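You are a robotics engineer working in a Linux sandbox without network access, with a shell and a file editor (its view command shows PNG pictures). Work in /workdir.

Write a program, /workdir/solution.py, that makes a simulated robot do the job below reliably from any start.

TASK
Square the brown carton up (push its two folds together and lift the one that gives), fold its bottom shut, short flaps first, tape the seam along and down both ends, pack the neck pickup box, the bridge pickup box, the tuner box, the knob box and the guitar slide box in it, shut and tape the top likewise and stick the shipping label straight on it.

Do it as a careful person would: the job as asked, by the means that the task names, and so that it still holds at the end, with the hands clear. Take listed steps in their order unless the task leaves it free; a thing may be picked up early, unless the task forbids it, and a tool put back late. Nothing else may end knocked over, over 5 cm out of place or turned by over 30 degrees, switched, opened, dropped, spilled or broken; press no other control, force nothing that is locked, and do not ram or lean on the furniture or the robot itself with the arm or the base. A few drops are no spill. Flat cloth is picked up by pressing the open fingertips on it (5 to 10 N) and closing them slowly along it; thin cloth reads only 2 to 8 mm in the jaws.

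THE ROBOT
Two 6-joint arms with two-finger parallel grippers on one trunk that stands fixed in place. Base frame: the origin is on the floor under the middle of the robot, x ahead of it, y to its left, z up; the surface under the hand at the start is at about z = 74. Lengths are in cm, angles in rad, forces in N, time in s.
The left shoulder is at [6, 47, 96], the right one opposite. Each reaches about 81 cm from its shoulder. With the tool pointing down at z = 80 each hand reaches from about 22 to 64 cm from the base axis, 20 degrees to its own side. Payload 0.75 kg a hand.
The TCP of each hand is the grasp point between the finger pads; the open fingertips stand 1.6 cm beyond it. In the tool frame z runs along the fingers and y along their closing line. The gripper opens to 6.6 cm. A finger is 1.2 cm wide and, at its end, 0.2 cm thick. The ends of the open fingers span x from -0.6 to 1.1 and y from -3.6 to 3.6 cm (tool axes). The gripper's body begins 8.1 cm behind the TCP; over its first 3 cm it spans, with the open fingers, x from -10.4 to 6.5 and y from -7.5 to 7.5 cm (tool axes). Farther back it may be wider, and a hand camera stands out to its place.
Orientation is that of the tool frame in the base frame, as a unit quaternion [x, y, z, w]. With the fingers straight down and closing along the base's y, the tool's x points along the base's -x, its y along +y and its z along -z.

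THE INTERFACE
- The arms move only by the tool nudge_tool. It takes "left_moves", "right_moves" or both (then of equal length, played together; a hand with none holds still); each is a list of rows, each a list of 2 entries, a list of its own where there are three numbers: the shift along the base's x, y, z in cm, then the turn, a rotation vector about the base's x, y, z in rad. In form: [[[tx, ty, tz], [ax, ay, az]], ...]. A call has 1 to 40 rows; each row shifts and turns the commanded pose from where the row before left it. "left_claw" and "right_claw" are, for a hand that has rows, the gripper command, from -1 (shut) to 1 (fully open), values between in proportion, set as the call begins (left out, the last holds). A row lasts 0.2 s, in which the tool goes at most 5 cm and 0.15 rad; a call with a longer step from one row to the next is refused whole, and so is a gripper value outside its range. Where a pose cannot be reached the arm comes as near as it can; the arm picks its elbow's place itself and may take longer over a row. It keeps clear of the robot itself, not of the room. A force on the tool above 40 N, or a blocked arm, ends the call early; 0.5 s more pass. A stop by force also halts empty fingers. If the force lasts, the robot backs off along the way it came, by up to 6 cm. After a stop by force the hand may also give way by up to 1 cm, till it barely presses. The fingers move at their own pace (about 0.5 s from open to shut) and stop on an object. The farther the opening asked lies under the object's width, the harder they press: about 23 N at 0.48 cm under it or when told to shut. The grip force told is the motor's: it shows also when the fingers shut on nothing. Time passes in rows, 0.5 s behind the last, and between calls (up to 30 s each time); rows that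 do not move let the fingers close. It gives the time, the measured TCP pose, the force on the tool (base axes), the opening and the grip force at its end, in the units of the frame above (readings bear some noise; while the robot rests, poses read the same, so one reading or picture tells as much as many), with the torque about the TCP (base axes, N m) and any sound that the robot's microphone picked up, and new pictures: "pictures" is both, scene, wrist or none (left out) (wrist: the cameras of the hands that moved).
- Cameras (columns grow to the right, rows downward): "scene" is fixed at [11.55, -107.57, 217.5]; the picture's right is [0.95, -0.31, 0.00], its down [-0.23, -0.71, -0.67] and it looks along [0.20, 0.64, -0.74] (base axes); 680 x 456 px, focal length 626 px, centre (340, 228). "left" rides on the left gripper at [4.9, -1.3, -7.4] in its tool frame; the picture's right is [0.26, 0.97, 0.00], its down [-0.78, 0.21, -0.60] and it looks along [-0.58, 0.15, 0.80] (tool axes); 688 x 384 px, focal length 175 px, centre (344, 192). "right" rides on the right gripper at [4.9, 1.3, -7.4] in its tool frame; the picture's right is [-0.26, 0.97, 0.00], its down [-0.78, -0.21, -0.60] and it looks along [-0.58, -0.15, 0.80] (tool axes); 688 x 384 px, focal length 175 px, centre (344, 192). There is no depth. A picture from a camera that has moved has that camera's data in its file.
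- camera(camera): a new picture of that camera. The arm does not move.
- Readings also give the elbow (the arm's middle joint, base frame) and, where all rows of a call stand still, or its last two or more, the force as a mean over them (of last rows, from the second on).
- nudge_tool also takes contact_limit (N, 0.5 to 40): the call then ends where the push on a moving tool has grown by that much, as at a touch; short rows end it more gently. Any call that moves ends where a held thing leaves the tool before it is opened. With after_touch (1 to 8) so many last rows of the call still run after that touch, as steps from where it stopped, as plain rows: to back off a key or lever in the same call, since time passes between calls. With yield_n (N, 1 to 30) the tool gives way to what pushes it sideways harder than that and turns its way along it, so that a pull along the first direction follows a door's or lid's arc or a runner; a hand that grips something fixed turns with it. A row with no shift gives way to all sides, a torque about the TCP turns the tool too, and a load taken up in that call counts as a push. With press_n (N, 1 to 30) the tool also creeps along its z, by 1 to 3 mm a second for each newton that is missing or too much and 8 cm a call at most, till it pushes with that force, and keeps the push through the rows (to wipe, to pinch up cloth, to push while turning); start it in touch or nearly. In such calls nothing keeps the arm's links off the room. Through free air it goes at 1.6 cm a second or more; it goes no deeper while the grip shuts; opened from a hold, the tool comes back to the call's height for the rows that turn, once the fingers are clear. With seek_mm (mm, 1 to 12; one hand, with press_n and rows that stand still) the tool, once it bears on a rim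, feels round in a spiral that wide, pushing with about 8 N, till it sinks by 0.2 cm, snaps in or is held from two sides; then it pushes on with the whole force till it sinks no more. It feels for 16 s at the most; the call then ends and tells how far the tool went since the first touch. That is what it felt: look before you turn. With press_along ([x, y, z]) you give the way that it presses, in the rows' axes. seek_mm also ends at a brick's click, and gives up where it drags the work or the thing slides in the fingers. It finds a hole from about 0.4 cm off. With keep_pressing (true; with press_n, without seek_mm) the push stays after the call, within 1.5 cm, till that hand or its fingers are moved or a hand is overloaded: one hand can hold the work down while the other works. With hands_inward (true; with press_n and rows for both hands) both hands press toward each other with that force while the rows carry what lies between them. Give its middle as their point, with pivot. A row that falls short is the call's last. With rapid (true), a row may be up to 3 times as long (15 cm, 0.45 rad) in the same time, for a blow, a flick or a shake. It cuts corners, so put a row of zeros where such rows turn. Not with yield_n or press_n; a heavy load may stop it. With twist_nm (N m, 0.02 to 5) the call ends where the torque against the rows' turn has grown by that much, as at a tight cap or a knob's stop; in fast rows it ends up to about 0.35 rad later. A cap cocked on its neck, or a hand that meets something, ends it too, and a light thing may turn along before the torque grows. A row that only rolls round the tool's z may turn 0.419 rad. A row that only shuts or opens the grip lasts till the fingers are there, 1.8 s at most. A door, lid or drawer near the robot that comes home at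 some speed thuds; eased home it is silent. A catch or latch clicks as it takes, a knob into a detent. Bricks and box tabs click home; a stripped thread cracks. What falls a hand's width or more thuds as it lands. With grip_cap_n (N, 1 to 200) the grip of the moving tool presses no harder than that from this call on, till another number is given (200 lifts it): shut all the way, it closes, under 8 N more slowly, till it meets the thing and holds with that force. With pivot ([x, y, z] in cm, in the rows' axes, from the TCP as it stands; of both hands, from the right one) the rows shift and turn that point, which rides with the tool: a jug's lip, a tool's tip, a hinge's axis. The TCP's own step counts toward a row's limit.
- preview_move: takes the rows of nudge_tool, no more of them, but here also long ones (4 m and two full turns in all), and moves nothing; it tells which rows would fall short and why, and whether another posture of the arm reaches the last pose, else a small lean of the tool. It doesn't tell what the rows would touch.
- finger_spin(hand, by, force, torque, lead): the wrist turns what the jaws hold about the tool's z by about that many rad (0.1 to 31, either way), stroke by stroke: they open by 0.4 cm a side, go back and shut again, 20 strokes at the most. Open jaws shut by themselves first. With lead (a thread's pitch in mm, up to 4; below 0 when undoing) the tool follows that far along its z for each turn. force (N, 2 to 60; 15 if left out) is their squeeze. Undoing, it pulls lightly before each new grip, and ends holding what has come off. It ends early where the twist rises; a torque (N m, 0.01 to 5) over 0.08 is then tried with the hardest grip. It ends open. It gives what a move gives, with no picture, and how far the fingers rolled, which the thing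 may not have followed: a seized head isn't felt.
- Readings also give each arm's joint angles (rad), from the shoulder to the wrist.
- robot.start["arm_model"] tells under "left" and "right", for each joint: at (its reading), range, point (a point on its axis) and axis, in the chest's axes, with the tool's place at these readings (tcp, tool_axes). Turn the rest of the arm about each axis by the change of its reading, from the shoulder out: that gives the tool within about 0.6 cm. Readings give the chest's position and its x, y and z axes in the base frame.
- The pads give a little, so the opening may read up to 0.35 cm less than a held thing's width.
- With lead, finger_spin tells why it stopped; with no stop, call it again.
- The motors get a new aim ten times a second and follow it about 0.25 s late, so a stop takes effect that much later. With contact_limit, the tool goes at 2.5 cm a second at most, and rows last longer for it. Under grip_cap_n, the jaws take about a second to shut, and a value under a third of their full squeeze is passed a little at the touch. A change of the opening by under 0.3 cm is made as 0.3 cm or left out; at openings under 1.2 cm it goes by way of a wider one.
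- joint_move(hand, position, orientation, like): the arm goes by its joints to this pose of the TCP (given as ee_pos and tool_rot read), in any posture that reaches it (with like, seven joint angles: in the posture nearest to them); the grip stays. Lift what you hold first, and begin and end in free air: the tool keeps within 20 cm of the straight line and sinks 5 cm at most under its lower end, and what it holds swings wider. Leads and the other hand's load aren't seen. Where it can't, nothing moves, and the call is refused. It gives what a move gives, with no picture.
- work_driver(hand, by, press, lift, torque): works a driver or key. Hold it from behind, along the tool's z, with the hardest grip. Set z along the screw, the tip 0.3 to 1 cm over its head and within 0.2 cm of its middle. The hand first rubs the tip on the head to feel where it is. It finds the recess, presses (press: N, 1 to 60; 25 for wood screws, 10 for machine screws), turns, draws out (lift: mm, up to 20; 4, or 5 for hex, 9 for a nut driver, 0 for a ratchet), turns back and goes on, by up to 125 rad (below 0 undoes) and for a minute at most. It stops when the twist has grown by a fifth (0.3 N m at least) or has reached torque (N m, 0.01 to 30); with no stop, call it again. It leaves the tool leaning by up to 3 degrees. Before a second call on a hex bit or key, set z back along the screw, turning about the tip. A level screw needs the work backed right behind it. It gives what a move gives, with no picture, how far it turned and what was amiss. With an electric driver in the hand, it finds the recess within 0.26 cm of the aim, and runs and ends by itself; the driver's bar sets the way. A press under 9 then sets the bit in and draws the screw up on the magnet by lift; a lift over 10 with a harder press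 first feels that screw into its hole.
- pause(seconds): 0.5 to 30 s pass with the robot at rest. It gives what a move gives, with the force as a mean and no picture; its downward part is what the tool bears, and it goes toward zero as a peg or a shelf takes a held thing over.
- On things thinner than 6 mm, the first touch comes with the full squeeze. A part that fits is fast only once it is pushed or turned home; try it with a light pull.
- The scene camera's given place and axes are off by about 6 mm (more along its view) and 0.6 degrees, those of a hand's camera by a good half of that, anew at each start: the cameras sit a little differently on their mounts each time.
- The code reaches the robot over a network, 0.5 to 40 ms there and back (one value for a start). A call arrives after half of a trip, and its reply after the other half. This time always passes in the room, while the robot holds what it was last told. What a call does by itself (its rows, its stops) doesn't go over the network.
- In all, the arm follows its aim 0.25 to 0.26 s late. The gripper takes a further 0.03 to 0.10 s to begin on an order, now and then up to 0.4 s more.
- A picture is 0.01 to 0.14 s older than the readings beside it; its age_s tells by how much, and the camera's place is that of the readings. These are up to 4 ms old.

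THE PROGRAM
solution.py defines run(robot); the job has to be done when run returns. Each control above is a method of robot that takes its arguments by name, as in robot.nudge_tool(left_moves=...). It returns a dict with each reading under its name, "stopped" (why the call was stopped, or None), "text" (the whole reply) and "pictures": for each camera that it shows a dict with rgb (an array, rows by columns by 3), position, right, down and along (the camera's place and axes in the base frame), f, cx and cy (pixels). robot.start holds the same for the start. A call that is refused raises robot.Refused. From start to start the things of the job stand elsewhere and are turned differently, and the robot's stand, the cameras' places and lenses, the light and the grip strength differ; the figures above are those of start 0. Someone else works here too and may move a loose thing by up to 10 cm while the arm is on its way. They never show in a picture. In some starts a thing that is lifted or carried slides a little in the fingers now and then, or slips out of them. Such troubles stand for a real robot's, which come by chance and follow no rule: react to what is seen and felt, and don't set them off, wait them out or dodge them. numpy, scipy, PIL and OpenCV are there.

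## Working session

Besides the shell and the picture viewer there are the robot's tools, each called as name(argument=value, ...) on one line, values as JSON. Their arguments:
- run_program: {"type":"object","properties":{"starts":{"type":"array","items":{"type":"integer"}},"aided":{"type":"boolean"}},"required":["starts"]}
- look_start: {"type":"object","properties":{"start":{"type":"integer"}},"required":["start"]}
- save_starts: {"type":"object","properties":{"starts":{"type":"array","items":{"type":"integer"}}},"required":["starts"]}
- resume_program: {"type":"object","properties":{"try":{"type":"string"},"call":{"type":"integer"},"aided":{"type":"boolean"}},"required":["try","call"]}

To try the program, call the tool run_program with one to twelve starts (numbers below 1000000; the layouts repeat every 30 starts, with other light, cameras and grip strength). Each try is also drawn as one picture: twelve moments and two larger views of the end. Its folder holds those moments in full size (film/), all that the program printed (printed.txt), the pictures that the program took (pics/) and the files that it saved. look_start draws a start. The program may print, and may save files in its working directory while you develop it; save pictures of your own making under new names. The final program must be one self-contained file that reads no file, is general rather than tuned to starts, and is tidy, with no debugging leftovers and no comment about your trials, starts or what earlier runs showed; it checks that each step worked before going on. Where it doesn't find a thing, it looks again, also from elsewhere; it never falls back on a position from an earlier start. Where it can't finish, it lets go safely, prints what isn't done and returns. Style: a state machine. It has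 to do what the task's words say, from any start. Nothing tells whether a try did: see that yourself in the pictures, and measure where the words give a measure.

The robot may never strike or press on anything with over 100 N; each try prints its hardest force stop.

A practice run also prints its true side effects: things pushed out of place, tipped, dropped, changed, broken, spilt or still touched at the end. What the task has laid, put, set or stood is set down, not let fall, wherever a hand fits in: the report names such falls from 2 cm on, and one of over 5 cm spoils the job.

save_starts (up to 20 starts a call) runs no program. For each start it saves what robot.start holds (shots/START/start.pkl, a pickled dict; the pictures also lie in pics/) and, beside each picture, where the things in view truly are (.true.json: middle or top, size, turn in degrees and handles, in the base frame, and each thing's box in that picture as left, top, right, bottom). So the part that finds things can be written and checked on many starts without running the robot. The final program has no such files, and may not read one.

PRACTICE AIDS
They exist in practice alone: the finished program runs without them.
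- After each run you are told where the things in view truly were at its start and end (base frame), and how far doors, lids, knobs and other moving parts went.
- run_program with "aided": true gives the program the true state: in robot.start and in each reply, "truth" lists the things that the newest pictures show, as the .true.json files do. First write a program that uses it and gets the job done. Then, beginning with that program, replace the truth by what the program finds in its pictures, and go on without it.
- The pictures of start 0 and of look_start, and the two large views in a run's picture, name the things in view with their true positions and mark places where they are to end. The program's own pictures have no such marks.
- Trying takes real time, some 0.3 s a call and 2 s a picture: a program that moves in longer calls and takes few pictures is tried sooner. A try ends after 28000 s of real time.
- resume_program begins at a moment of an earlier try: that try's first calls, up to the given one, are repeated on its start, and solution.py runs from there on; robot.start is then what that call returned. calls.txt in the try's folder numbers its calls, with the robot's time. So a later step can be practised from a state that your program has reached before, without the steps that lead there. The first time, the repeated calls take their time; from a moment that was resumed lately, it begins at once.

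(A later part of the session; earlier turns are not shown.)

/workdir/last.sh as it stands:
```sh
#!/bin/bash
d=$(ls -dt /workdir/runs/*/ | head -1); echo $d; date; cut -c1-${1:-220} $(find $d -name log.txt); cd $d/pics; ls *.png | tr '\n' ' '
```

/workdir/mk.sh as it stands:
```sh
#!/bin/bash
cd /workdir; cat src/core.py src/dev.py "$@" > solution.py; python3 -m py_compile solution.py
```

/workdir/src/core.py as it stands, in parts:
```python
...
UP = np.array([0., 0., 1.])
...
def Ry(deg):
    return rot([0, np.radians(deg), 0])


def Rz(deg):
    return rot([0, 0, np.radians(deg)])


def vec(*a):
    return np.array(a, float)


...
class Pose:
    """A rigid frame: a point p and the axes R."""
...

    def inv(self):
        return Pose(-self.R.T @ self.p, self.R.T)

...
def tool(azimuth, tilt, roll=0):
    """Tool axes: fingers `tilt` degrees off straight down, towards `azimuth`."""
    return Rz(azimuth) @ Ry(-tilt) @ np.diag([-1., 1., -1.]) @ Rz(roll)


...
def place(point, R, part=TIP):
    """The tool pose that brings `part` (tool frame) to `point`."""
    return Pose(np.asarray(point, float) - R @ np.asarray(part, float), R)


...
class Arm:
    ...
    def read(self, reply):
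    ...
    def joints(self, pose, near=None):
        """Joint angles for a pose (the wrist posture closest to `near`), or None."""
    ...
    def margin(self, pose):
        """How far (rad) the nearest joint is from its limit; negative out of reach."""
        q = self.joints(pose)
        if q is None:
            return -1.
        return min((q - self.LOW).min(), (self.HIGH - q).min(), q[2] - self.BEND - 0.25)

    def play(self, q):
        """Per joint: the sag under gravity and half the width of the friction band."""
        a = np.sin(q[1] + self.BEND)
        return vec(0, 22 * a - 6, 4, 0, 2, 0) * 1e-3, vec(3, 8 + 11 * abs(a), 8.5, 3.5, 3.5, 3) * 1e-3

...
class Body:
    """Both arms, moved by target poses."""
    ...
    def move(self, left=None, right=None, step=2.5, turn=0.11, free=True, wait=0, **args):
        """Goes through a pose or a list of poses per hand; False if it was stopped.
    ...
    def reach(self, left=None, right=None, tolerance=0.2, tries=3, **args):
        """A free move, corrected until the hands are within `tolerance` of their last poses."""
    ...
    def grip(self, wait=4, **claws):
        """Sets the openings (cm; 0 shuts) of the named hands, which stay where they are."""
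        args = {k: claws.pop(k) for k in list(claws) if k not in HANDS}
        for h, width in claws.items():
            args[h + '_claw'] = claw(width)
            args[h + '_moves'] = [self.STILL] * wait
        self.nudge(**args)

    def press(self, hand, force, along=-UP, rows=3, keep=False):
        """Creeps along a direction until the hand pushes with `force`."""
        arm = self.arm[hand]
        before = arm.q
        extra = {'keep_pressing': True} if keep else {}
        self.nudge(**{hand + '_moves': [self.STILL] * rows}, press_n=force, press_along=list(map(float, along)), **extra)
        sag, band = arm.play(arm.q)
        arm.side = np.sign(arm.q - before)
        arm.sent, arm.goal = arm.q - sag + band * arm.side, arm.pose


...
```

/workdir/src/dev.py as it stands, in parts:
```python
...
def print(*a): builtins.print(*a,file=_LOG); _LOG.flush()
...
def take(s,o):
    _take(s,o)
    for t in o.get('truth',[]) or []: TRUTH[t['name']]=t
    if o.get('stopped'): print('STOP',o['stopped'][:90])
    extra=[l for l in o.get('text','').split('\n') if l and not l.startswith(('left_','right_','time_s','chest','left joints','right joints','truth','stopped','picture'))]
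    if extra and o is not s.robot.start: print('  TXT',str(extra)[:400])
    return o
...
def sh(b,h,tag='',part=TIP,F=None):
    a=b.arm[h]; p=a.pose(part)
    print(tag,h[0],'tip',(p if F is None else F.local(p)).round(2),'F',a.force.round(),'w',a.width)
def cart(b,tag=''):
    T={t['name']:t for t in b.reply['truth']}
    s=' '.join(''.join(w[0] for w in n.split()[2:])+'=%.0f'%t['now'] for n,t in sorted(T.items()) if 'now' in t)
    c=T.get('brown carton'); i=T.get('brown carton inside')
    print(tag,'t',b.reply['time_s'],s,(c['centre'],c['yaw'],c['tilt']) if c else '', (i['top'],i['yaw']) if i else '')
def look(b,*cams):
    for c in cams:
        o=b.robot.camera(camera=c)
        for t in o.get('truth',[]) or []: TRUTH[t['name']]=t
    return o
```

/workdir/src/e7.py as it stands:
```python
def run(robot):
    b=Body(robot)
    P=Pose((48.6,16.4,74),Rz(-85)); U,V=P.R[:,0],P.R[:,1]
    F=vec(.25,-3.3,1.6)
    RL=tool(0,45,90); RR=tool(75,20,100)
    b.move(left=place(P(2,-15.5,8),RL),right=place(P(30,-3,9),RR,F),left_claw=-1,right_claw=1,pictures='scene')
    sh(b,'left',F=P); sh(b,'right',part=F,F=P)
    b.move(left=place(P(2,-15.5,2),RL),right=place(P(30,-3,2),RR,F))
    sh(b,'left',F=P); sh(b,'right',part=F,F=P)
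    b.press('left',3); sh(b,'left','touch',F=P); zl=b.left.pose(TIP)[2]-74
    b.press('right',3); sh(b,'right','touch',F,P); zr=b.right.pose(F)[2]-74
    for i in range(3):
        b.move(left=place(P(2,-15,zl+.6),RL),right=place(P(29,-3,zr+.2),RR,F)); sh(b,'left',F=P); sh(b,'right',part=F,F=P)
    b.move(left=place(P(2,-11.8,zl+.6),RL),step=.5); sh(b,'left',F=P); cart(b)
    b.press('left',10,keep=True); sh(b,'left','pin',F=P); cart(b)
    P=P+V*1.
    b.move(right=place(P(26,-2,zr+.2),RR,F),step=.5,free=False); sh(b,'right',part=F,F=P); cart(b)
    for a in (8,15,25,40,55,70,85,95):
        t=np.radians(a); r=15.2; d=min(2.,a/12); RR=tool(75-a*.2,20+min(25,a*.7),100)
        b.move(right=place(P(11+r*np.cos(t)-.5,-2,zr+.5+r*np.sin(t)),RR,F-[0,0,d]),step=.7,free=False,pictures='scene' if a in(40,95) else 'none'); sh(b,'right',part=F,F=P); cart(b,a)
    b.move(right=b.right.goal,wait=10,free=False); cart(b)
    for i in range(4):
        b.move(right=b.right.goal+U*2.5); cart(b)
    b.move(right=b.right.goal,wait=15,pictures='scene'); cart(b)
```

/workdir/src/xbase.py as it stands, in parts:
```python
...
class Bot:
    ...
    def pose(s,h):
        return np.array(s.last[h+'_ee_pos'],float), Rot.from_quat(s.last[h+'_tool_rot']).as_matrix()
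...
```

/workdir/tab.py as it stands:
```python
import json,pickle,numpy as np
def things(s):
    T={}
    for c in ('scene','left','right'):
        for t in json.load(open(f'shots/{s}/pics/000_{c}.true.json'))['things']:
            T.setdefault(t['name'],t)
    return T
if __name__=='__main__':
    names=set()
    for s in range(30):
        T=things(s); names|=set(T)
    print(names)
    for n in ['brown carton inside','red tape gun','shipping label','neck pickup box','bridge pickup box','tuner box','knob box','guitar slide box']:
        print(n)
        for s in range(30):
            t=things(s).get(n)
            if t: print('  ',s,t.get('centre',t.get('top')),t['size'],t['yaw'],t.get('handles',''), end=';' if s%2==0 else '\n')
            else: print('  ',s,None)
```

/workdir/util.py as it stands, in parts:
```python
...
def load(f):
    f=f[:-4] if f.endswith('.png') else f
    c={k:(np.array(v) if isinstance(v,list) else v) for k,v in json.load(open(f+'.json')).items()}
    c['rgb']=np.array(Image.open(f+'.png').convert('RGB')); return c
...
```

```bash
cd /workdir; ./last.sh
```

```text
/workdir/runs/019_start0/
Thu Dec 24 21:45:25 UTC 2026
 l tip [  1.76 -15.56   7.85] F [-0. -0.  2.] w 0.0
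 r tip [30.33 -3.11  9.27] F [1. 1. 3.] w 6.59
 l tip [  2.25 -15.49   2.28] F [-2.  5.  4.] w 0.0
 r tip [29.86 -3.3   1.97] F [0. 1. 3.] w 6.59
touch l tip [  2.23 -15.55   1.83] F [-2.  5.  5.] w 0.0
touch r tip [29.89 -3.31  1.29] F [ 1. -0.  4.] w 6.59
 l tip [  1.99 -14.91   2.61] F [ 2. -7. -7.] w 0.0
 r tip [28.7  -3.12  1.63] F [-8. -6.  3.] w 6.59
 l tip [  2.04 -15.22   2.21] F [-2.  7.  3.] w 0.0
 r tip [29.14 -2.9   1.31] F [2. 2. 2.] w 6.59
 l tip [  2.02 -14.76   2.62] F [-0.  0. -6.] w 0.0
 r tip [28.84 -3.07  1.51] F [-9. -6.  3.] w 6.59
 l tip [  2.   -11.85   2.19] F [-4.  5.  5.] w 0.0
 t 11.2 bbf=0 btf=0 bw=178 fbf=0 ftf=0 lbf=0 ltf=0 lw=2  ([44.1, 16.1, 82.3], -85.0)
pin l tip [  2.09 -11.8    1.34] F [-7.  9. 13.] w 0.0
 t 12.3 bbf=0 btf=0 bw=178 fbf=-0 ftf=0 lbf=0 ltf=0 lw=2  ([44.1, 16.1, 82.3], -85.0)
 r tip [26.15 -2.02  1.19] F [-11.  -9.   2.] w 6.59
 t 14.4 bbf=0 btf=0 bw=178 fbf=-0 ftf=0 lbf=0 ltf=0 lw=2  ([44.1, 16.1, 82.3], -85.0)
 r tip [25.45 -1.83  3.05] F [13.  9. -5.] w 6.59
8 t 15.6 bbf=0 btf=0 bw=178 fbf=-0 ftf=-0 lbf=0 ltf=0 lw=2  ([44.2, 16.0, 82.3], -85.0)
 r tip [24.76 -1.62  4.38] F [13. 10. -5.] w 6.59
15 t 16.8 bbf=0 btf=0 bw=178 fbf=-0 ftf=0 lbf=0 ltf=0 lw=2  ([44.2, 16.0, 82.3], -85.0)
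 r tip [23.43 -1.41  6.36] F [12.  8. -5.] w 6.59
25 t 18.1 bbf=0 btf=0 bw=178 fbf=-0 ftf=0 lbf=0 ltf=0 lw=2  ([44.2, 16.0, 82.3], -85.0)
 r tip [21.02 -1.26  9.96] F [12.  8. -5.] w 6.59
40 t 19.8 bbf=0 btf=0 bw=178 fbf=-0 lbf=0 ltf=0 lw=2  ([44.2, 16.0, 82.3], -85.0)
 r tip [17.88 -1.39 12.52] F [-9. -8.  1.] w 6.59
55 t 21.5 bbf=0 btf=0 bw=178 fbf=-0 lbf=0 ltf=0 lw=2  ([44.2, 16.0, 82.3], -85.0)
 r tip [14.46 -1.19 14.27] F [-10. -11.   0.] w 6.59
70 t 23.2 bbf=0 btf=0 bw=178 fbf=-0 lbf=0 ltf=0 lw=2  ([44.2, 16.0, 82.3], -85.0)
 r tip [10.67 -1.13 15.03] F [-12. -12.  -1.] w 6.59
85 t 25.0 bbf=0 btf=0 bw=178 fbf=-0 lbf=0 ltf=0 lw=2  ([44.2, 16.0, 82.3], -85.0)
 r tip [ 8.02 -1.07 15.05] F [-12. -15.  -1.] w 6.59
95 t 26.3 bbf=0 btf=0 bw=178 fbf=-0 lbf=0 ltf=0 lw=2  ([44.2, 16.0, 82.3], -85.0)
 t 29.0 bbf=0 btf=0 bw=178 fbf=-0 lbf=0 ltf=0 lw=2  ([44.2, 16.0, 82.3], -85.0)
 t 29.7 bbf=0 btf=0 bw=178 fbf=-0 lbf=0 ltf=0 lw=2  ([44.2, 16.0, 82.3], -85.0)
 t 30.4 bbf=0 btf=0 bw=178 fbf=-0 lbf=0 ltf=0 lw=2  ([44.2, 16.0, 82.3], -85.0)
 t 31.2 bbf=0 btf=0 bw=178 fbf=-0 lbf=0 ltf=0 lw=2  ([44.2, 16.0, 82.3], -85.0)
 t 31.9 bbf=0 btf=0 bw=178 fbf=-0 lbf=0 ltf=0 lw=2  ([44.2, 16.0, 82.3], -85.0)
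 t 35.6 bbf=0 btf=0 bw=178 fbf=-0 lbf=0 ltf=0 lw=2  ([44.2, 16.0, 82.3], -85.0)
000_left.png 000_right.png 000_scene.png 001_scene.png 016_scene.png 021_scene.png 028_scene.png 
```

```bash
cd /workdir; sed -i 's/def press(self, hand, force, along=-UP, rows=3/def press(self, hand, force, along=-UP, rows=12/; s/vec(3, 8 + 11 \* abs(a), 8.5, 3.5, 3.5, 3)/vec(3, 7 + 9.5 * abs(a), 7, 3, 3, 3)/' src/core.py; sed -i "s/b.press('left',3); /b.press('left',3); sh(b,'left',F=P); b.press('left',3,rows=6);/; s/b.press('right',3); /b.press('right',3); sh(b,'right','touch',F,P); b.press('right',3,rows=6);/" src/e7.py; ./mk.sh src/e7.py
```

```text
(no output)
```

run_program(starts=[0], aided=true)

```text
start 0: the program ran to its end; ended at 45 s after 26 calls; force stops 1, the hardest at 40 N; side effects: ship carton back is still touched; ship carton front bottom is still touched; picture: runs/020_start0/film.png
truly, at the start (base frame, cm): neck pickup box middle [37.0, 30.8, 75.8], turned -94.0 degrees; brown carton inside top [44.1, 16.1, 82.3], turned -85.0 degrees; bridge pickup box middle [45.2, 35.9, 75.8], turned 108.0 degrees; tuner box middle [42.2, 47.8, 75.7], turned 68.0 degrees; knob box middle [52.7, 52.9, 75.3], turned -149.0 degrees; guitar slide box middle [56.1, -40.3, 75.5], turned -136.0 degrees; shipping label middle [62.1, 35.0, 81.5], turned -97.0 degrees; brown carton back bottom flap middle [40.8, -0.3, 75.1], turned to 0.0 degrees (shut 90.0, open 0.0); brown carton back wall middle [49.9, 0.5, 75.1], turned to 178.0 degrees (shut 90.0, open 0.0); brown carton front bottom flap middle [39.5, 15.7, 74.2], turned to 0.0 degrees (shut 90.0, open 0.0); brown carton left bottom flap middle [39.6, 18.7, 74.8], turned to 0.0 degrees (shut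 90.0, open 0.0); brown carton back top flap middle [59.0, 1.2, 75.1], turned to 0.0 degrees (shut 90.0, open 0.0); brown carton left wall middle [48.3, 19.4, 74.8], turned to 2.0 degrees (shut 90.0, open 0.0); red tape gun middle [50.7, -21.4, 76.9], turned 6.0 degrees; brown carton front top flap middle [57.7, 17.2, 74.2], turned to 0.0 degrees (shut 90.0, open 0.0); brown carton left top flap middle [57.0, 20.2, 74.8], turned to 0.0 degrees (shut 90.0, open 0.0)
truly, at the end (base frame, cm): neck pickup box middle [36.8, 31.6, 75.8], turned -91.0 degrees; brown carton inside top [45.8, 16.5, 82.3], turned -83.0 degrees; bridge pickup box middle [45.2, 35.9, 75.8], turned 108.0 degrees; tuner box middle [42.2, 47.8, 75.7], turned 68.0 degrees; knob box middle [52.7, 52.9, 75.3], turned -149.0 degrees; guitar slide box middle [56.1, -40.3, 75.5], turned -136.0 degrees; shipping label middle [62.2, 35.4, 81.5], turned -99.0 degrees; brown carton front bottom flap middle [41.1, 15.9, 74.2], turned to -0.1 degrees (shut 90.0, open 0.0); brown carton right wall middle [52.1, 2.5, 81.5], turned to 63.6 degrees (shut 90.0, open 0.0); brown carton back wall middle [51.1, 10.0, 88.9], turned to 116.4 degrees (shut 90.0, open 0.0); brown carton left bottom flap middle [40.5, 23.4, 81.6], turned to 1.3 degrees (shut 90.0, open 0.0); brown carton right bottom flap middle [43.4, 1.3, 81.4], turned to -0.0 degrees (shut 90.0, open 0.0); brown carton right top flap middle [60.7, 3.6, 81.4], turned to -0.0 degrees (shut 90.0, open 0.0); brown carton back bottom flap middle [42.0, 8.9, 88.9], turned to 0.0 degrees (shut 90.0, open 0.0); brown carton back top flap middle [60.1, 11.2, 88.9], turned to -0.1 degrees (shut 90.0, open 0.0); brown carton left wall middle [49.2, 24.6, 81.6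], turned to 63.6 degrees (shut 90.0, open 0.0)
truly, parts that move: brown carton back bottom flap turns from 90 (shut) to 0 (open) degrees: 0 at the start, 0 to 0 on the way, 0 at the end; brown carton back wall turns from 90 (shut) to 0 (open) degrees: 178 at the start, 79.8 to 178 on the way, 116.4 at the end; brown carton front bottom flap turns from 90 (shut) to 0 (open) degrees: 0 at the start, -0.7 to 0.3 on the way, -0.1 at the end; brown carton left bottom flap turns from 90 (shut) to 0 (open) degrees: 0 at the start, -0.1 to 4.1 on the way, 1.3 at the end; brown carton back top flap turns from 90 (shut) to 0 (open) degrees: 0 at the start, -0.1 to 0 on the way, -0.1 at the end; brown carton left wall turns from 90 (shut) to 0 (open) degrees: 2 at the start, 2 to 100.2 on the way, 63.6 at the end; brown carton front top flap turns from 90 (shut) to 0 (open) degrees: 0 at the start, 0 to 0.3 on the way, 0.3 at the end; brown carton left top flap turns from 90 (shut) to 0 (open) degrees: 0 at the start, 0 to 4.6 on the way, 4.6 at the end
```

```bash
cd /workdir; ./last.sh
```

```text
/workdir/runs/020_start0/
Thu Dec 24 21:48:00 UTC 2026
 l tip [  1.82 -15.59   7.96] F [-0. -2.  2.] w 0.0
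 r tip [30.31 -3.07  9.37] F [2. 2. 2.] w 6.59
 l tip [  2.11 -15.55   2.21] F [-2.  5.  4.] w 0.0
 r tip [29.85 -3.28  2.08] F [0. 1. 3.] w 6.59
 l tip [  2.21 -15.54   0.37] F [-2.  4.  5.] w 0.0
touch l tip [  2.2  -15.55   0.25] F [-3.  5.  5.] w 0.0
touch r tip [29.89 -3.33 -0.07] F [-5. -4.  9.] w 6.59
touch r tip [29.89 -3.33 -0.07] F [-3. -3.  7.] w 6.59
 l tip [  2.11 -14.92   0.98] F [ 2. -6. -8.] w 0.0
 r tip [29.88 -3.28 -0.06] F [-21. -17.  25.] w 6.59
STOP stopped in row 1 (right hand): the force on the tool passed its limit at 40 N (the reading
  TXT ['stops so far: 1, the hardest at 40 N']
 l tip [  1.76 -15.03   0.85] F [-0.  2.  2.] w 0.0
 r tip [29.78 -3.2  -0.06] F [1. 1. 3.] w 6.59
  TXT ['stops so far: 1, the hardest at 40 N']
 l tip [  2.34 -14.99   1.05] F [-2.  5.  4.] w 0.0
 r tip [28.88 -2.9   0.17] F [-5. -3. -1.] w 6.59
  TXT ['stops so far: 1, the hardest at 40 N']
 l tip [  2.2  -11.88   0.71] F [-5.  6.  4.] w 0.0
 t 18.4 bbf=0 btf=0 bw=178 fbf=0 ftf=0 lbf=-0 ltf=0 lw=2  ([45.1, 16.1, 82.3], -87.0)
  TXT ['stops so far: 1, the hardest at 40 N']
pin l tip [  2.32 -11.78   0.56] F [-8.  8. 13.] w 0.0
 t 21.4 bbf=0 btf=0 bw=178 fbf=-0 ftf=0 lbf=0 ltf=0 lw=2  ([45.1, 16.0, 82.4], -87.0)
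  TXT ['stops so far: 1, the hardest at 40 N']
 r tip [27.35 -1.42  0.37] F [-17. -16.   7.] w 6.59
 t 23.3 bbf=0 btf=0 bw=178 fbf=-0 ftf=0 lbf=0 ltf=0 lw=2  ([45.4, 16.4, 82.4], -84.0)
  TXT ['stops so far: 1, the hardest at 40 N']
 r tip [27.15 -1.21  1.37] F [12.  3. -7.] w 6.59
8 t 24.4 bbf=0 btf=0 bw=174 fbf=-0 ftf=0 lbf=0 ltf=0 lw=6  ([45.4, 16.5, 82.4], -84.0)
  TXT ['stops so far: 1, the hardest at 40 N']
 r tip [26.95 -0.81  2.44] F [10.  0. -7.] w 6.59
15 t 25.5 bbf=0 btf=0 bw=171 fbf=-0 ftf=0 lbf=0 ltf=0 lw=9  ([45.4, 16.5, 82.4], -84.0)
  TXT ['stops so far: 1, the hardest at 40 N']
 r tip [26.51 -0.25  4.02] F [ 7. -7. -4.] w 6.61
25 t 26.9 bbf=0 btf=0 bw=165 fbf=-1 ftf=0 lbf=0 ltf=-0 lw=15  ([45.6, 16.5, 82.4], -83.0)
  TXT ['stops so far: 1, the hardest at 40 N']
 r tip [24.01  1.2   9.15] F [ 8. -2. -1.] w 6.59
40 t 28.6 bbf=0 btf=0 bw=145 fbf=0 lbf=0 lw=35 rbf=-0 rtf=-0  ([45.7, 16.5, 82.4], -83.0)
  TXT ['stops so far: 1, the hardest at 40 N']
 r tip [20.01  1.22 13.12] F [-2. -8.  1.] w 6.57
55 t 30.3 bbf=0 btf=0 bw=124 fbf=-0 lbf=1 lw=56 rbf=-0 rtf=-0  ([45.7, 16.5, 82.3], -83.0)
  TXT ['stops so far: 1, the hardest at 40 N']
 r tip [15.92  1.17 15.06] F [ -5. -10.   9.] w 6.49
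70 t 32.2 bbf=0 btf=0 bw=107 fbf=-0 lbf=2 ltf=3 lw=73 rbf=-0 rtf=-0  ([45.7, 16.5, 82.3], -83.0)
  TXT ['stops so far: 1, the hardest at 40 N']
 r tip [11.13  0.23 15.83] F [ -9. -11.   6.] w 6.51
85 t 34.0 bbf=0 btf=0 bw=89 fbf=-0 lbf=4 ltf=5 lw=91 rbf=-0 rtf=-0  ([45.7, 16.5, 82.3], -83.0)
  TXT ['stops so far: 1, the hardest at 40 N']
 r tip [ 8.59  0.31 15.63] F [ -9. -13.   5.] w 6.51
95 t 35.3 bbf=0 btf=0 bw=80 fbf=-0 lbf=4 lw=100 rbf=-0 rtf=-0 rw=100  ([45.7, 16.5, 82.3], -83.0)
  TXT ['stops so far: 1, the hardest at 40 N']
 t 38.0 bbf=0 btf=-0 bw=80 fbf=-0 lbf=4 lw=100 rbf=-0 rtf=-0 rw=100  ([45.7, 16.5, 82.3], -83.0)
  TXT ['stops so far: 1, the hardest at 40 N']
 t 38.7 bbf=0 btf=-0 bw=89 fbf=0 lbf=1 lw=91 rbf=-0 rtf=-0 rw=91  ([45.7, 16.5, 82.4], -83.0)
  TXT ['stops so far: 1, the hardest at 40 N']
 t 39.5 bbf=0 btf=-0 bw=98 fbf=0 lbf=1 lw=82 rbf=-0 rtf=-0 rw=82  ([45.7, 16.5, 82.3], -83.0)
  TXT ['stops so far: 1, the hardest at 40 N']
 t 40.2 bbf=0 btf=-0 bw=107 fbf=-0 lbf=1 lw=73 rbf=-0 rtf=-0 rw=73  ([45.7, 16.5, 82.3], -83.0)
  TXT ['stops so far: 1, the hardest at 40 N']
 t 41.1 bbf=0 btf=-0 bw=116 fbf=-0 lbf=1 lw=64 rbf=-0 rtf=-0 rw=64  ([45.7, 16.5, 82.3], -83.0)
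  TXT ['stops so far: 1, the hardest at 40 N']
 t 44.8 bbf=0 btf=-0 bw=116 fbf=-0 lbf=1 lw=64 rtf=-0 rw=64  ([45.8, 16.5, 82.3], -83.0)
000_left.png 000_right.png 000_scene.png 001_scene.png 020_scene.png 025_scene.png 032_scene.png 
```

```bash
cd /workdir; sed -i "s/'stopped','picture'/'stopped','picture','stops so'/" src/dev.py; cat > src/e9.py <<'E'
def run(robot):
    b=Body(robot)
    P=Pose((50.3,17,74),Rz(-83)); U,V=P.R[:,0],P.R[:,1]
    F=vec(.25,-3.3,1.6)
    print(robot.preview_move(right_moves=[[[0,0,1],[0,0,0]]])['text'])
    print(robot.preview_move(right_moves=[[[100,0,0],[0,0,0]]])['text'])
    look(b,'scene')
    for a in (55,45,35,25):
        t=np.radians(a); r=16.5; RR=tool(75-a*.2,20+min(25,a*.7),100)
        b.move(right=place(P(11+r*np.cos(t),-1,.5+r*np.sin(t)),RR,F-[0,0,2.5]),step=.7,wait=3); sh(b,'right',part=F,F=P); cart(b,a)
    b.move(right=b.right.goal,wait=25,pictures='scene'); cart(b)
E
./mk.sh src/e9.py
```

```text
(no output)
```

resume_program(try="020_start0", call=26, aided=true)

```text
start 0: the program ran to its end; ended at 59 s after 8 calls; force stops 1, the hardest at 40 N; side effects: ship carton back is still touched; ship carton front bottom is still touched; picture: runs/021_start0/film.png
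truly, at the start (base frame, cm): neck pickup box middle [37.0, 30.8, 75.8], turned -94.0 degrees; brown carton inside top [44.1, 16.1, 82.3], turned -85.0 degrees; bridge pickup box middle [45.2, 35.9, 75.8], turned 108.0 degrees; tuner box middle [42.2, 47.8, 75.7], turned 68.0 degrees; knob box middle [52.7, 52.9, 75.3], turned -149.0 degrees; guitar slide box middle [56.1, -40.3, 75.5], turned -136.0 degrees; shipping label middle [62.1, 35.0, 81.5], turned -97.0 degrees; brown carton back bottom flap middle [40.8, -0.3, 75.1], turned to 0.0 degrees (shut 90.0, open 0.0); brown carton back wall middle [49.9, 0.5, 75.1], turned to 178.0 degrees (shut 90.0, open 0.0); brown carton front bottom flap middle [39.5, 15.7, 74.2], turned to 0.0 degrees (shut 90.0, open 0.0); brown carton left bottom flap middle [39.6, 18.7, 74.8], turned to 0.0 degrees (shut 90.0, open 0.0); brown carton back top flap middle [59.0, 1.2, 75.1], turned to 0.0 degrees (shut 90.0, open 0.0); brown carton left wall middle [48.3, 19.4, 74.8], turned to 2.0 degrees (shut 90.0, open 0.0); red tape gun middle [50.7, -21.4, 76.9], turned 6.0 degrees; brown carton front top flap middle [57.7, 17.2, 74.2], turned to 0.0 degrees (shut 90.0, open 0.0); brown carton left top flap middle [57.0, 20.2, 74.8], turned to 0.0 degrees (shut 90.0, open 0.0)
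truly, at the end (base frame, cm): neck pickup box middle [36.8, 31.6, 75.8], turned -91.0 degrees; brown carton inside top [45.8, 16.5, 82.4], turned -83.0 degrees; bridge pickup box middle [45.2, 35.9, 75.8], turned 108.0 degrees; tuner box middle [42.2, 47.8, 75.7], turned 68.0 degrees; knob box middle [52.7, 52.9, 75.3], turned -149.0 degrees; guitar slide box middle [56.1, -40.3, 75.5], turned -136.0 degrees; shipping label middle [62.2, 35.4, 81.5], turned -99.0 degrees; brown carton front bottom flap middle [41.1, 15.9, 74.2], turned to -0.1 degrees (shut 90.0, open 0.0); brown carton left bottom flap middle [41.1, 19.3, 76.9], turned to 1.1 degrees (shut 90.0, open 0.0); brown carton back wall middle [52.2, 1.9, 79.4], turned to 162.5 degrees (shut 90.0, open 0.0); brown carton back top flap middle [61.2, 3.1, 79.4], turned to -0.1 degrees (shut 90.0, open 0.0); brown carton right bottom flap middle [43.9, -2.6, 76.6], turned to -0.0 degrees (shut 90.0, open 0.0); brown carton back bottom flap middle [43.1, 0.7, 79.4], turned to 0.0 degrees (shut 90.0, open 0.0); brown carton left wall middle [49.7, 20.5, 77.0], turned to 17.5 degrees (shut 90.0, open 0.0); red tape gun middle [51.1, -21.2, 76.9], turned 3.0 degrees; brown carton left top flap middle [58.4, 21.6, 76.9], turned to 0.9 degrees (shut 90.0, open 0.0)
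truly, parts that move: brown carton back bottom flap turns from 90 (shut) to 0 (open) degrees: 0 at the start, 0 to 0 on the way, 0 at the end; brown carton back wall turns from 90 (shut) to 0 (open) degrees: 178 at the start, 79.8 to 178 on the way, 162.5 at the end; brown carton front bottom flap turns from 90 (shut) to 0 (open) degrees: 0 at the start, -0.7 to 0.3 on the way, -0.1 at the end; brown carton left bottom flap turns from 90 (shut) to 0 (open) degrees: 0 at the start, -0.1 to 4.1 on the way, 1.1 at the end; brown carton back top flap turns from 90 (shut) to 0 (open) degrees: 0 at the start, -0.1 to 0 on the way, -0.1 at the end; brown carton left wall turns from 90 (shut) to 0 (open) degrees: 2 at the start, 2 to 100.2 on the way, 17.5 at the end; brown carton front top flap turns from 90 (shut) to 0 (open) degrees: 0 at the start, -0.1 to 0.3 on the way, 0.1 at the end; brown carton left top flap turns from 90 (shut) to 0 (open) degrees: 0 at the start, 0 to 12.6 on the way, 0.9 at the end
```

```bash
cd /workdir; ./last.sh 600
```

```text
/workdir/runs/021_start0/
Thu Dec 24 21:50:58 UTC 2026
every row is in reach
right hand would fall short: row 1 (row 1: the arm is stretched; short by 88.7 cm and 0.0 rad; no clear posture reaches the last pose from here)
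 r tip [18.77 -0.1  13.84] F [-11.  -7.   1.] w 6.59
55 t 46.8 bbf=0 btf=-0 bw=138 fbf=-0 lbf=1 ltf=2 lw=42 rtf=-0 rw=42  ([45.8, 16.5, 82.4], -83.0)
 r tip [21.16 -0.21 10.29] F [2. 1. 3.] w 6.59
45 t 49.1 bbf=0 btf=-0 bw=143 fbf=-0 lbf=1 lw=37 rtf=-0 rw=37  ([45.8, 16.5, 82.4], -83.0)
 r tip [22.88 -0.15  8.29] F [1. 0. 4.] w 6.59
35 t 51.0 bbf=0 btf=-0 bw=152 fbf=-0 lbf=1 lw=28 rtf=-0 rw=28  ([45.8, 16.5, 82.4], -83.0)
 r tip [24.62 -0.3   5.49] F [-11.  -7.   2.] w 6.59
25 t 53.2 bbf=0 btf=-0 bw=162 fbf=-0 lbf=1 lw=18 rtf=-0 rw=18  ([45.8, 16.5, 82.4], -83.0)
 t 58.9 bbf=0 btf=-0 bw=162 fbf=-0 lbf=1 ltf=1 lw=18 rbf=-0  ([45.8, 16.5, 82.4], -83.0)
033_scene.png 036_scene.png 042_scene.png 
```

```bash
cd /workdir; tail -9 runs/020_start0/calls.txt; cat > src/e9.py <<'E'
def run(robot):
    b=Body(robot)
    P=Pose((50.3,17,74),Rz(-83)); U,V=P.R[:,0],P.R[:,1]
    F=vec(.25,-3.3,1.6)
    look(b,'scene')
    b.move(right=b.right.goal+UP*1.5-V*1); cart(b)
    for i in range(3):
        b.move(right=b.right.goal+U*3+UP*1.5-V*1); cart(b)
    b.move(right=b.right.goal,wait=25,pictures='scene'); cart(b)
    b.move(right=b.right.goal,wait=39); cart(b)
E
./mk.sh src/e9.py
```

```text
18 32.2 s nudge_tool
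19 34.0 s nudge_tool
20 35.3 s nudge_tool
21 38.0 s nudge_tool
22 38.7 s nudge_tool
23 39.5 s nudge_tool
24 40.2 s nudge_tool
25 41.1 s nudge_tool
26 44.8 s nudge_tool
```

resume_program(try="020_start0", call=21, aided=true)

```text
start 0: the program crashed; ended at 38 s after 1 calls; force stops 1, the hardest at 40 N; side effects: ship carton right is still touched; ship carton back is still touched; ship carton front bottom is still touched; picture: runs/022_start0/film.png
truly, at the start (base frame, cm): neck pickup box middle [37.0, 30.8, 75.8], turned -94.0 degrees; brown carton inside top [44.1, 16.1, 82.3], turned -85.0 degrees; bridge pickup box middle [45.2, 35.9, 75.8], turned 108.0 degrees; tuner box middle [42.2, 47.8, 75.7], turned 68.0 degrees; knob box middle [52.7, 52.9, 75.3], turned -149.0 degrees; guitar slide box middle [56.1, -40.3, 75.5], turned -136.0 degrees; shipping label middle [62.1, 35.0, 81.5], turned -97.0 degrees; brown carton back bottom flap middle [40.8, -0.3, 75.1], turned to 0.0 degrees (shut 90.0, open 0.0); brown carton back wall middle [49.9, 0.5, 75.1], turned to 178.0 degrees (shut 90.0, open 0.0); brown carton front bottom flap middle [39.5, 15.7, 74.2], turned to 0.0 degrees (shut 90.0, open 0.0); brown carton left bottom flap middle [39.6, 18.7, 74.8], turned to 0.0 degrees (shut 90.0, open 0.0); brown carton back top flap middle [59.0, 1.2, 75.1], turned to 0.0 degrees (shut 90.0, open 0.0); brown carton left wall middle [48.3, 19.4, 74.8], turned to 2.0 degrees (shut 90.0, open 0.0); red tape gun middle [50.7, -21.4, 76.9], turned 6.0 degrees; brown carton front top flap middle [57.7, 17.2, 74.2], turned to 0.0 degrees (shut 90.0, open 0.0); brown carton left top flap middle [57.0, 20.2, 74.8], turned to 0.0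 degrees (shut 90.0, open 0.0)
truly, at the end (base frame, cm): brown carton middle [50.2, 17.1, 74.2], turned -83.0 degrees; neck pickup box middle [36.8, 31.6, 75.8], turned -91.0 degrees; brown carton inside top [45.7, 16.5, 82.3], turned -83.0 degrees; bridge pickup box middle [45.2, 35.9, 75.8], turned 108.0 degrees; tuner box middle [42.2, 47.8, 75.7], turned 68.0 degrees; knob box middle [52.7, 52.9, 75.3], turned -149.0 degrees; guitar slide box middle [56.1, -40.3, 75.5], turned -136.0 degrees; shipping label middle [62.2, 35.4, 81.5], turned -99.0 degrees; brown carton front bottom flap middle [41.1, 15.9, 74.2], turned to -0.1 degrees (shut 90.0, open 0.0); brown carton right bottom flap middle [42.8, 6.3, 82.2], turned to -0.0 degrees (shut 90.0, open 0.0); brown carton right wall middle [51.4, 7.4, 82.3], turned to 100.2 degrees (shut 90.0, open 0.0); brown carton back wall middle [49.8, 19.9, 90.3], turned to 79.8 degrees (shut 90.0, open 0.0); brown carton right top flap middle [60.1, 8.5, 82.3], turned to -0.0 degrees (shut 90.0, open 0.0); brown carton back top flap middle [58.9, 21.1, 90.3], turned to -0.0 degrees (shut 90.0, open 0.0); brown carton back bottom flap middle [40.7, 18.7, 90.3], turned to 0.0 degrees (shut 90.0, open 0.0); brown carton left bottom flap middle [39.9, 28.2, 82.3], turned to 4.1 degrees (shut 90.0, open 0.0)
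truly, parts that move: brown carton back bottom flap turns from 90 (shut) to 0 (open) degrees: 0 at the start, 0 to 0 on the way, 0 at the end; brown carton back wall turns from 90 (shut) to 0 (open) degrees: 178 at the start, 79.8 to 178 on the way, 79.8 at the end; brown carton front bottom flap turns from 90 (shut) to 0 (open) degrees: 0 at the start, -0.7 to 0 on the way, -0.1 at the end; brown carton left bottom flap turns from 90 (shut) to 0 (open) degrees: 0 at the start, -0.1 to 4.1 on the way, 4.1 at the end; brown carton back top flap turns from 90 (shut) to 0 (open) degrees: 0 at the start, 0 to 0 on the way, -0 at the end; brown carton left wall turns from 90 (shut) to 0 (open) degrees: 2 at the start, 2 to 100.2 on the way, 100.2 at the end; brown carton front top flap turns from 90 (shut) to 0 (open) degrees: 0 at the start, -0.1 to 0.3 on the way, 0.1 at the end; brown carton left top flap turns from 90 (shut) to 0 (open) degrees: 0 at the start, 0 to 12.6 on the way, 12.6 at the end
Traceback (most recent call last):
  File "solution.py", line 306, in run
    b.move(right=b.right.goal+UP*1.5-V*1); cart(b)
                 ~~~~~~~~~~~~~~~~~~~^~~~
TypeError: unsupported operand type(s) for -: 'Pose' and 'float'
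```

```bash
cd /workdir; ./last.sh 600
```

```text
/workdir/runs/022_start0/
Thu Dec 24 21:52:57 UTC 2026
029_scene.png 
```

```bash
cd /workdir; python3 - <<'E'
s=open('src/core.py').read()
s=s.replace('''    def inv(self):''','''    def __sub__(self, shift):
        return Pose(self.p - shift, self.R)

    def inv(self):''')
open('src/core.py','w').write(s)
E
cat > mock.py <<'E'
"""kinematic stand-in for the robot: catches python errors and unreachable poses"""
import sys,os,pickle,runpy,numpy as np,json,copy
from scipy.spatial.transform import Rotation as Rot
s=int(sys.argv[1]) if len(sys.argv)>1 else 0
st=pickle.load(open(f'/workdir/shots/{s}/start.pkl','rb'))
from tab import things
os.chdir('/workdir'); TR=list(things(s).values())
os.makedirs('/tmp/mock',exist_ok=True); os.chdir('/tmp/mock')
G=runpy.run_path('/workdir/solution.py')
class R:
    class Refused(Exception): pass
    def __init__(s):
        s.o=dict(st); s.o['truth']=TR; s.start=dict(s.o); s.n=0
    def nudge_tool(s,**k):
        n=0
        for h in ('left','right'):
            if h+'_claw' in k: s.o[h+'_grip_width']=(k[h+'_claw']+1)*3.3
            if h+'_moves' not in k: continue
            p=np.array(s.o[h+'_ee_pos']);M=Rot.from_quat(s.o[h+'_tool_rot']); n=len(k[h+'_moves']); assert 0<n<=40
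            for t,a in k[h+'_moves']:
                assert np.linalg.norm(t)<=5 and np.linalg.norm(a)<=.15,('row',h,t,a)
                p=p+t;M=Rot.from_rotvec(a)*M
            s.o[h+'_ee_pos']=p.tolist();s.o[h+'_tool_rot']=M.as_quat().tolist()
            A=G['Arm'](h);P=G['Pose'](p,M.as_matrix());q=A.joints(P,np.delete(s.o[h+'_joint angles'],2)*A.signs)
            if q is None or A.margin(P)<0: print('mock: margin',s.n,h,p.round(),q)
            if q is not None: s.o[h+'_joint angles']=np.insert(q*A.signs,2,0).tolist()
        s.n+=1;s.o['time_s']+=.5+.2*n; s.o['text']='';s.o['stopped']=None
        return dict(s.o)
    def camera(s,camera): return dict(pictures={camera:st['pictures'][camera]},truth=TR,text='')
    def preview_move(s,**k): return dict(text='')
    def pause(s,seconds): return dict(s.o)
r=R();G['run'](r);print('mock ok',r.n,'calls',round(r.o['time_s']),'s')
E
./mk.sh src/e9.py; python3 mock.py
```

```text
mock ok 6 calls 18 s
```

resume_program(try="020_start0", call=21, aided=true)

```text
start 0: the program ran to its end; ended at 56 s after 7 calls; force stops 0; side effects: ship carton front bottom is still touched; picture: runs/023_start0/film.png
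truly, at the start (base frame, cm): neck pickup box middle [37.0, 30.8, 75.8], turned -94.0 degrees; brown carton inside top [44.1, 16.1, 82.3], turned -85.0 degrees; bridge pickup box middle [45.2, 35.9, 75.8], turned 108.0 degrees; tuner box middle [42.2, 47.8, 75.7], turned 68.0 degrees; knob box middle [52.7, 52.9, 75.3], turned -149.0 degrees; guitar slide box middle [56.1, -40.3, 75.5], turned -136.0 degrees; shipping label middle [62.1, 35.0, 81.5], turned -97.0 degrees; brown carton back bottom flap middle [40.8, -0.3, 75.1], turned to 0.0 degrees (shut 90.0, open 0.0); brown carton back wall middle [49.9, 0.5, 75.1], turned to 178.0 degrees (shut 90.0, open 0.0); brown carton front bottom flap middle [39.5, 15.7, 74.2], turned to 0.0 degrees (shut 90.0, open 0.0); brown carton left bottom flap middle [39.6, 18.7, 74.8], turned to 0.0 degrees (shut 90.0, open 0.0); brown carton back top flap middle [59.0, 1.2, 75.1], turned to 0.0 degrees (shut 90.0, open 0.0); brown carton left wall middle [48.3, 19.4, 74.8], turned to 2.0 degrees (shut 90.0, open 0.0); red tape gun middle [50.7, -21.4, 76.9], turned 6.0 degrees; brown carton front top flap middle [57.7, 17.2, 74.2], turned to 0.0 degrees (shut 90.0, open 0.0); brown carton left top flap middle [57.0, 20.2, 74.8], turned to 0.0 degrees (shut 90.0, open 0.0)
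truly, at the end (base frame, cm): brown carton middle [50.2, 17.0, 74.2], turned -83.0 degrees; neck pickup box middle [36.8, 31.6, 75.8], turned -91.0 degrees; brown carton inside top [45.8, 16.5, 82.4], turned -83.0 degrees; bridge pickup box middle [45.2, 35.9, 75.8], turned 108.0 degrees; tuner box middle [42.2, 47.8, 75.7], turned 68.0 degrees; knob box middle [52.7, 52.9, 75.3], turned -149.0 degrees; guitar slide box middle [56.1, -40.3, 75.5], turned -136.0 degrees; shipping label middle [62.2, 35.4, 81.5], turned -99.0 degrees; brown carton front bottom flap middle [41.1, 15.9, 74.2], turned to -0.1 degrees (shut 90.0, open 0.0); brown carton left bottom flap middle [40.8, 21.1, 79.9], turned to 1.3 degrees (shut 90.0, open 0.0); brown carton back bottom flap middle [42.6, 4.3, 85.5], turned to 0.0 degrees (shut 90.0, open 0.0); brown carton back wall middle [51.7, 5.5, 85.5], turned to 136.9 degrees (shut 90.0, open 0.0); brown carton right bottom flap middle [43.7, -0.9, 79.7], turned to -0.0 degrees (shut 90.0, open 0.0); brown carton left wall middle [49.5, 22.3, 80.0], turned to 43.1 degrees (shut 90.0, open 0.0); brown carton right wall middle [52.4, 0.2, 79.7], turned to 43.1 degrees (shut 90.0, open 0.0); brown carton back top flap middle [60.7, 6.7, 85.5], turned to -0.1 degrees (shut 90.0, open 0.0)
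truly, parts that move: brown carton back bottom flap turns from 90 (shut) to 0 (open) degrees: 0 at the start, 0 to 0 on the way, 0 at the end; brown carton back wall turns from 90 (shut) to 0 (open) degrees: 178 at the start, 79.8 to 178 on the way, 136.9 at the end; brown carton front bottom flap turns from 90 (shut) to 0 (open) degrees: 0 at the start, -0.1 to 0 on the way, -0.1 at the end; brown carton left bottom flap turns from 90 (shut) to 0 (open) degrees: 0 at the start, 0 to 4.1 on the way, 1.3 at the end; brown carton back top flap turns from 90 (shut) to 0 (open) degrees: 0 at the start, -0.1 to 0 on the way, -0.1 at the end; brown carton left wall turns from 90 (shut) to 0 (open) degrees: 2 at the start, 2 to 43.1 on the way, 43.1 at the end; brown carton front top flap turns from 90 (shut) to 0 (open) degrees: 0 at the start, 0 to 0.1 on the way, 0.1 at the end; brown carton left top flap turns from 90 (shut) to 0 (open) degrees: 0 at the start, 0 to 0 on the way, 0 at the end
```

```bash
cd /workdir; ./last.sh 600
```

```text
/workdir/runs/023_start0/
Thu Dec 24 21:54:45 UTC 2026
 t 38.9 bbf=0 btf=-0 bw=80 fbf=-0 ftf=0 lbf=4 rbf=-0 rtf=-0 rw=100 ([50.2, 17.1, 74.2], -83.0, 0) ([45.7, 16.5, 82.4], -83.0)
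 t 39.8 bbf=0 btf=-0 bw=136 fbf=-0 ftf=0 lbf=1 rbf=-0 rtf=-0 rw=44 ([50.2, 17.1, 74.2], -83.0, 0) ([45.8, 16.5, 82.4], -83.0)
 t 40.7 bbf=0 btf=-0 bw=137 fbf=-0 ftf=0 lbf=1 rbf=-0 rtf=-0 rw=43 ([50.2, 17.1, 74.2], -83.0, 0) ([45.8, 16.5, 82.4], -83.0)
 t 41.6 bbf=0 btf=-0 bw=137 fbf=-0 ftf=0 lbf=1 rbf=-0 rtf=-0 rw=43 ([50.2, 17.1, 74.2], -83.0, 0) ([45.8, 16.5, 82.4], -83.0)
 t 47.4 bbf=0 btf=-0 bw=137 fbf=-0 lbf=1 lw=43 rbf=-0 rw=43 ([50.2, 17.1, 74.2], -83.0, 0) ([45.8, 16.5, 82.4], -83.0)
 t 55.9 bbf=0 btf=-0 bw=137 fbf=-0 lbf=1 lw=43 rbf=-0 rw=43 ([50.2, 17.0, 74.2], -83.0, 0) ([45.8, 16.5, 82.4], -83.0)
029_scene.png 034_scene.png 
```

```bash
cd /workdir; cat > src/e10.py <<'E'
def gunpose(roller,lean,az=0):
    R=Rz(az)@Ry(-lean)@np.array([[0,1,0],[0,0,-1],[-1,0,0.]])
    return place(roller,R,(14.1,-5,0))
GRIP=place((-4.6,-1.76,-.9),tool(0,35,0),(0,0,0))
def tr(b,tag=''):
    print(tag,[t for t in b.reply['truth'] if 'tape' in t['name']])
def run(robot):
    b=Body(robot)
    G=Pose((46.2,-24.3,76.9),Rz(5))
    T=G@GRIP
    RL=tool(-70,30,0)
    b.move(right=T+UP*10,left=place((44,14,82),RL),right_claw=.6,left_claw=1)
    b.reach(right=T+UP*4,left=place((44,14,77),RL),pictures='wrist')
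    b.reach(right=T,step=1)
    b.press('left',8,keep=True)
    b.grip(right=0,wait=6); sh(b,'right')
    b.move(right=T+UP*18,pictures='both'); tr(b)
    b.reach(right=gunpose((52,-3,84),30)@GRIP,pictures='both'); tr(b); look(b,'left')
    b.reach(right=gunpose((52,-3,79),30)@GRIP,pictures='both'); tr(b); look(b,'left')
    b.press('right',3); sh(b,'right'); print((b.right.pose@GRIP.inv())(14.1,-5,0)); look(b,'left','right','scene'); tr(b)
    for i in range(3):
        b.move(right=b.right.goal+vec(-4,0,0),step=.6,free=False,pictures='both'); sh(b,'right'); look(b,'left'); tr(b)
    b.move(right=b.right.goal+vec(-2,0,6),step=.6,free=False,pictures='both'); sh(b,'right'); look(b,'left'); tr(b)
E
./mk.sh src/e10.py; python3 mock.py 9
```

```text
mock ok 25 calls 37 s
```

run_program(starts=[9], aided=true)

```text
start 9: the program ran to its end; ended at 37 s after 29 calls; force stops 0; side effects: ship carton left is still touched; ship gun is still touched; picture: runs/024_start9/film.png
truly, at the start (base frame, cm): brown carton middle [43.8, 14.0, 74.2], turned -90.0 degrees; neck pickup box middle [50.1, 52.0, 75.8], turned -2.0 degrees; brown carton inside top [39.3, 14.0, 82.3], turned -90.0 degrees; bridge pickup box middle [35.5, 34.9, 75.8], turned 162.0 degrees; tuner box middle [28.7, 44.9, 75.7], turned 91.0 degrees; knob box middle [61.7, 25.6, 75.3], turned -106.0 degrees; guitar slide box middle [45.7, -43.9, 75.5], turned 77.0 degrees; shipping label middle [54.3, 38.0, 81.5], turned -90.0 degrees; brown carton back bottom flap middle [34.7, -2.0, 75.1], turned to 0.0 degrees (shut 90.0, open 0.0); brown carton right bottom flap middle [35.1, -5.0, 74.5], turned to -0.0 degrees (shut 90.0, open 0.0); label feeder middle [56.9, 38.0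, 77.7], turned -90.0 degrees; brown carton front bottom flap middle [34.7, 14.0, 74.2], turned to 0.0 degrees (shut 90.0, open 0.0); brown carton back wall middle [43.8, -2.0, 75.1], turned to 178.0 degrees (shut 90.0, open 0.0); brown carton left bottom flap middle [35.1, 17.0, 74.8], turned to 0.0 degrees (shut 90.0, open 0.0); brown carton right wall middle [43.8, -5.0, 74.5], turned to 2.0 degrees (shut 90.0, open 0.0); brown carton left wall middle [43.8, 17.0, 74.8], turned to 2.0 degrees (shut 90.0, open 0.0)
truly, at the end (base frame, cm): neck pickup box middle [50.1, 52.0, 75.8], turned -2.0 degrees; brown carton inside top [39.4, 13.9, 82.3], turned -90.0 degrees; knob box middle [61.7, 25.6, 75.3], turned -106.0 degrees; guitar slide box middle [45.7, -43.9, 75.5], turned 77.0 degrees; shipping label middle [54.3, 38.0, 81.5], turned -90.0 degrees; brown carton left wall middle [43.9, 16.9, 74.8], turned to 2.0 degrees (shut 90.0, open 0.0); red tape gun middle [35.4, -2.1, 97.9], turned 1.0 degrees; brown carton left bottom flap middle [35.1, 16.9, 74.8], turned to 0.0 degrees (shut 90.0, open 0.0); brown carton front bottom flap middle [34.8, 13.9, 74.2], turned to 0.1 degrees (shut 90.0, open 0.0); brown carton left top flap middle [52.6, 16.9, 74.8], turned to 0.0 degrees (shut 90.0, open 0.0); brown carton back wall middle [43.9, -2.1, 75.1], turned to 178.0 degrees (shut 90.0, open 0.0); brown carton back bottom flap middle [34.8, -2.1, 75.1], turned to 0.0 degrees (shut 90.0, open 0.0); brown carton back top flap middle [53.0, -2.1, 75.1], turned to 0.0 degrees (shut 90.0, open 0.0); brown carton right wall middle [43.9, -5.1, 74.5], turned to 2.0 degrees (shut 90.0, open 0.0); brown carton right bottom flap middle [35.2, -5.1, 74.4], turned to -0.0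 degrees (shut 90.0, open 0.0); brown carton right top flap middle [52.7, -5.1, 74.5], turned to -0.0 degrees (shut 90.0, open 0.0)
truly, parts that move: brown carton back bottom flap turns from 90 (shut) to 0 (open) degrees: 0 at the start, 0 to 0 on the way, 0 at the end; brown carton right bottom flap turns from 90 (shut) to 0 (open) degrees: -0 at the start, -0 to -0 on the way, -0 at the end; brown carton front bottom flap turns from 90 (shut) to 0 (open) degrees: 0 at the start, 0 to 0.1 on the way, 0.1 at the end; brown carton back wall turns from 90 (shut) to 0 (open) degrees: 178 at the start, 178 to 178 on the way, 178 at the end; brown carton left bottom flap turns from 90 (shut) to 0 (open) degrees: 0 at the start, 0 to 0 on the way, 0 at the end; brown carton right wall turns from 90 (shut) to 0 (open) degrees: 2 at the start, 2 to 2 on the way, 2 at the end; brown carton left wall turns from 90 (shut) to 0 (open) degrees: 2 at the start, 2 to 2 on the way, 2 at the end; brown carton left top flap turns from 90 (shut) to 0 (open) degrees: 0 at the start, 0 to 0 on the way, 0 at the end
```

```bash
cd /workdir; ./last.sh 400
```

```text
/workdir/runs/024_start9/
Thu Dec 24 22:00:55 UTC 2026
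 r tip [ 42.99 -26.87  74.63] F [-5. -5.  9.] w 2.2
 [{'name': 'red tape gun', 'centre': [45.9, -23.5, 93.7], 'size': [30.7, 12.5, 5.8], 'yaw': 9.0, 'tilt': 4, 'foot_top_z': [90.2, 97.2], 'handles': [[36.9, -26.8, 93.9]]}]
 [{'name': 'red tape gun', 'centre': [49.0, -2.6, 98.5], 'size': [30.7, 12.5, 5.8], 'yaw': -1.0, 'tilt': 87, 'foot_top_z': [82.1, 114.9], 'handles': [[42.4, -2.6, 105.3]]}]
 [{'name': 'red tape gun', 'centre': [48.8, -2.3, 93.3], 'size': [30.7, 12.5, 5.8], 'yaw': -1.0, 'tilt': 87, 'foot_top_z': [77.0, 109.7], 'handles': [[42.2, -2.3, 100.2]]}]
 r tip [45.97 -0.48 95.  ] F [-1. -1.  0.] w 2.2
[52.69 -2.45 77.95]
 [{'name': 'red tape gun', 'centre': [48.9, -2.1, 92.3], 'size': [30.7, 12.5, 5.8], 'yaw': 1.0, 'tilt': 89, 'foot_top_z': [76.1, 108.5], 'handles': [[42.1, -2.3, 98.9]]}]
 r tip [42.1  -0.47 94.43] F [11.  9. -9.] w 2.2
 [{'name': 'red tape gun', 'centre': [45.0, -2.1, 91.7], 'size': [30.7, 12.5, 5.8], 'yaw': 1.0, 'tilt': 89, 'foot_top_z': [75.5, 107.9], 'handles': [[38.2, -2.3, 98.4]]}]
 r tip [38.18 -0.51 94.6 ] F [ 9.  8. -9.] w 2.2
 [{'name': 'red tape gun', 'centre': [41.1, -2.2, 92.0], 'size': [30.7, 12.5, 5.8], 'yaw': 1.0, 'tilt': 88, 'foot_top_z': [75.8, 108.2], 'handles': [[34.2, -2.4, 98.6]]}]
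 r tip [34.13 -0.56 94.68] F [ 8.  9. -9.] w 2.2
 [{'name': 'red tape gun', 'centre': [36.9, -2.2, 92.0], 'size': [30.7, 12.5, 5.8], 'yaw': 1.0, 'tilt': 89, 'foot_top_z': [75.8, 108.2], 'handles': [[30.1, -2.4, 98.7]]}]
 r tip [ 32.33  -0.38 100.39] F [ 4.  2. -8.] w 2.2
 [{'name': 'red tape gun', 'centre': [35.4, -2.1, 97.9], 'size': [30.7, 12.5, 5.8], 'yaw': 1.0, 'tilt': 89, 'foot_top_z': [81.8, 114.1], 'handles': [[28.5, -2.3, 104.5]]}]
000_left.png 000_right.png 000_scene.png 002_left.png 002_right.png 009_right.png 009_scene.png 010_right.png 010_scene.png 014_left.png 015_right.png 015_scene.png 019_left.png 022_left.png 023_right.png 024_scene.png 025_right.png 025_scene.png 026_left.png 027_right.png 027_scene.png 028_left.png 029_right.png 029_scene.png 030_left.png 031_right.png 031_scene.png 032_left.png 
```

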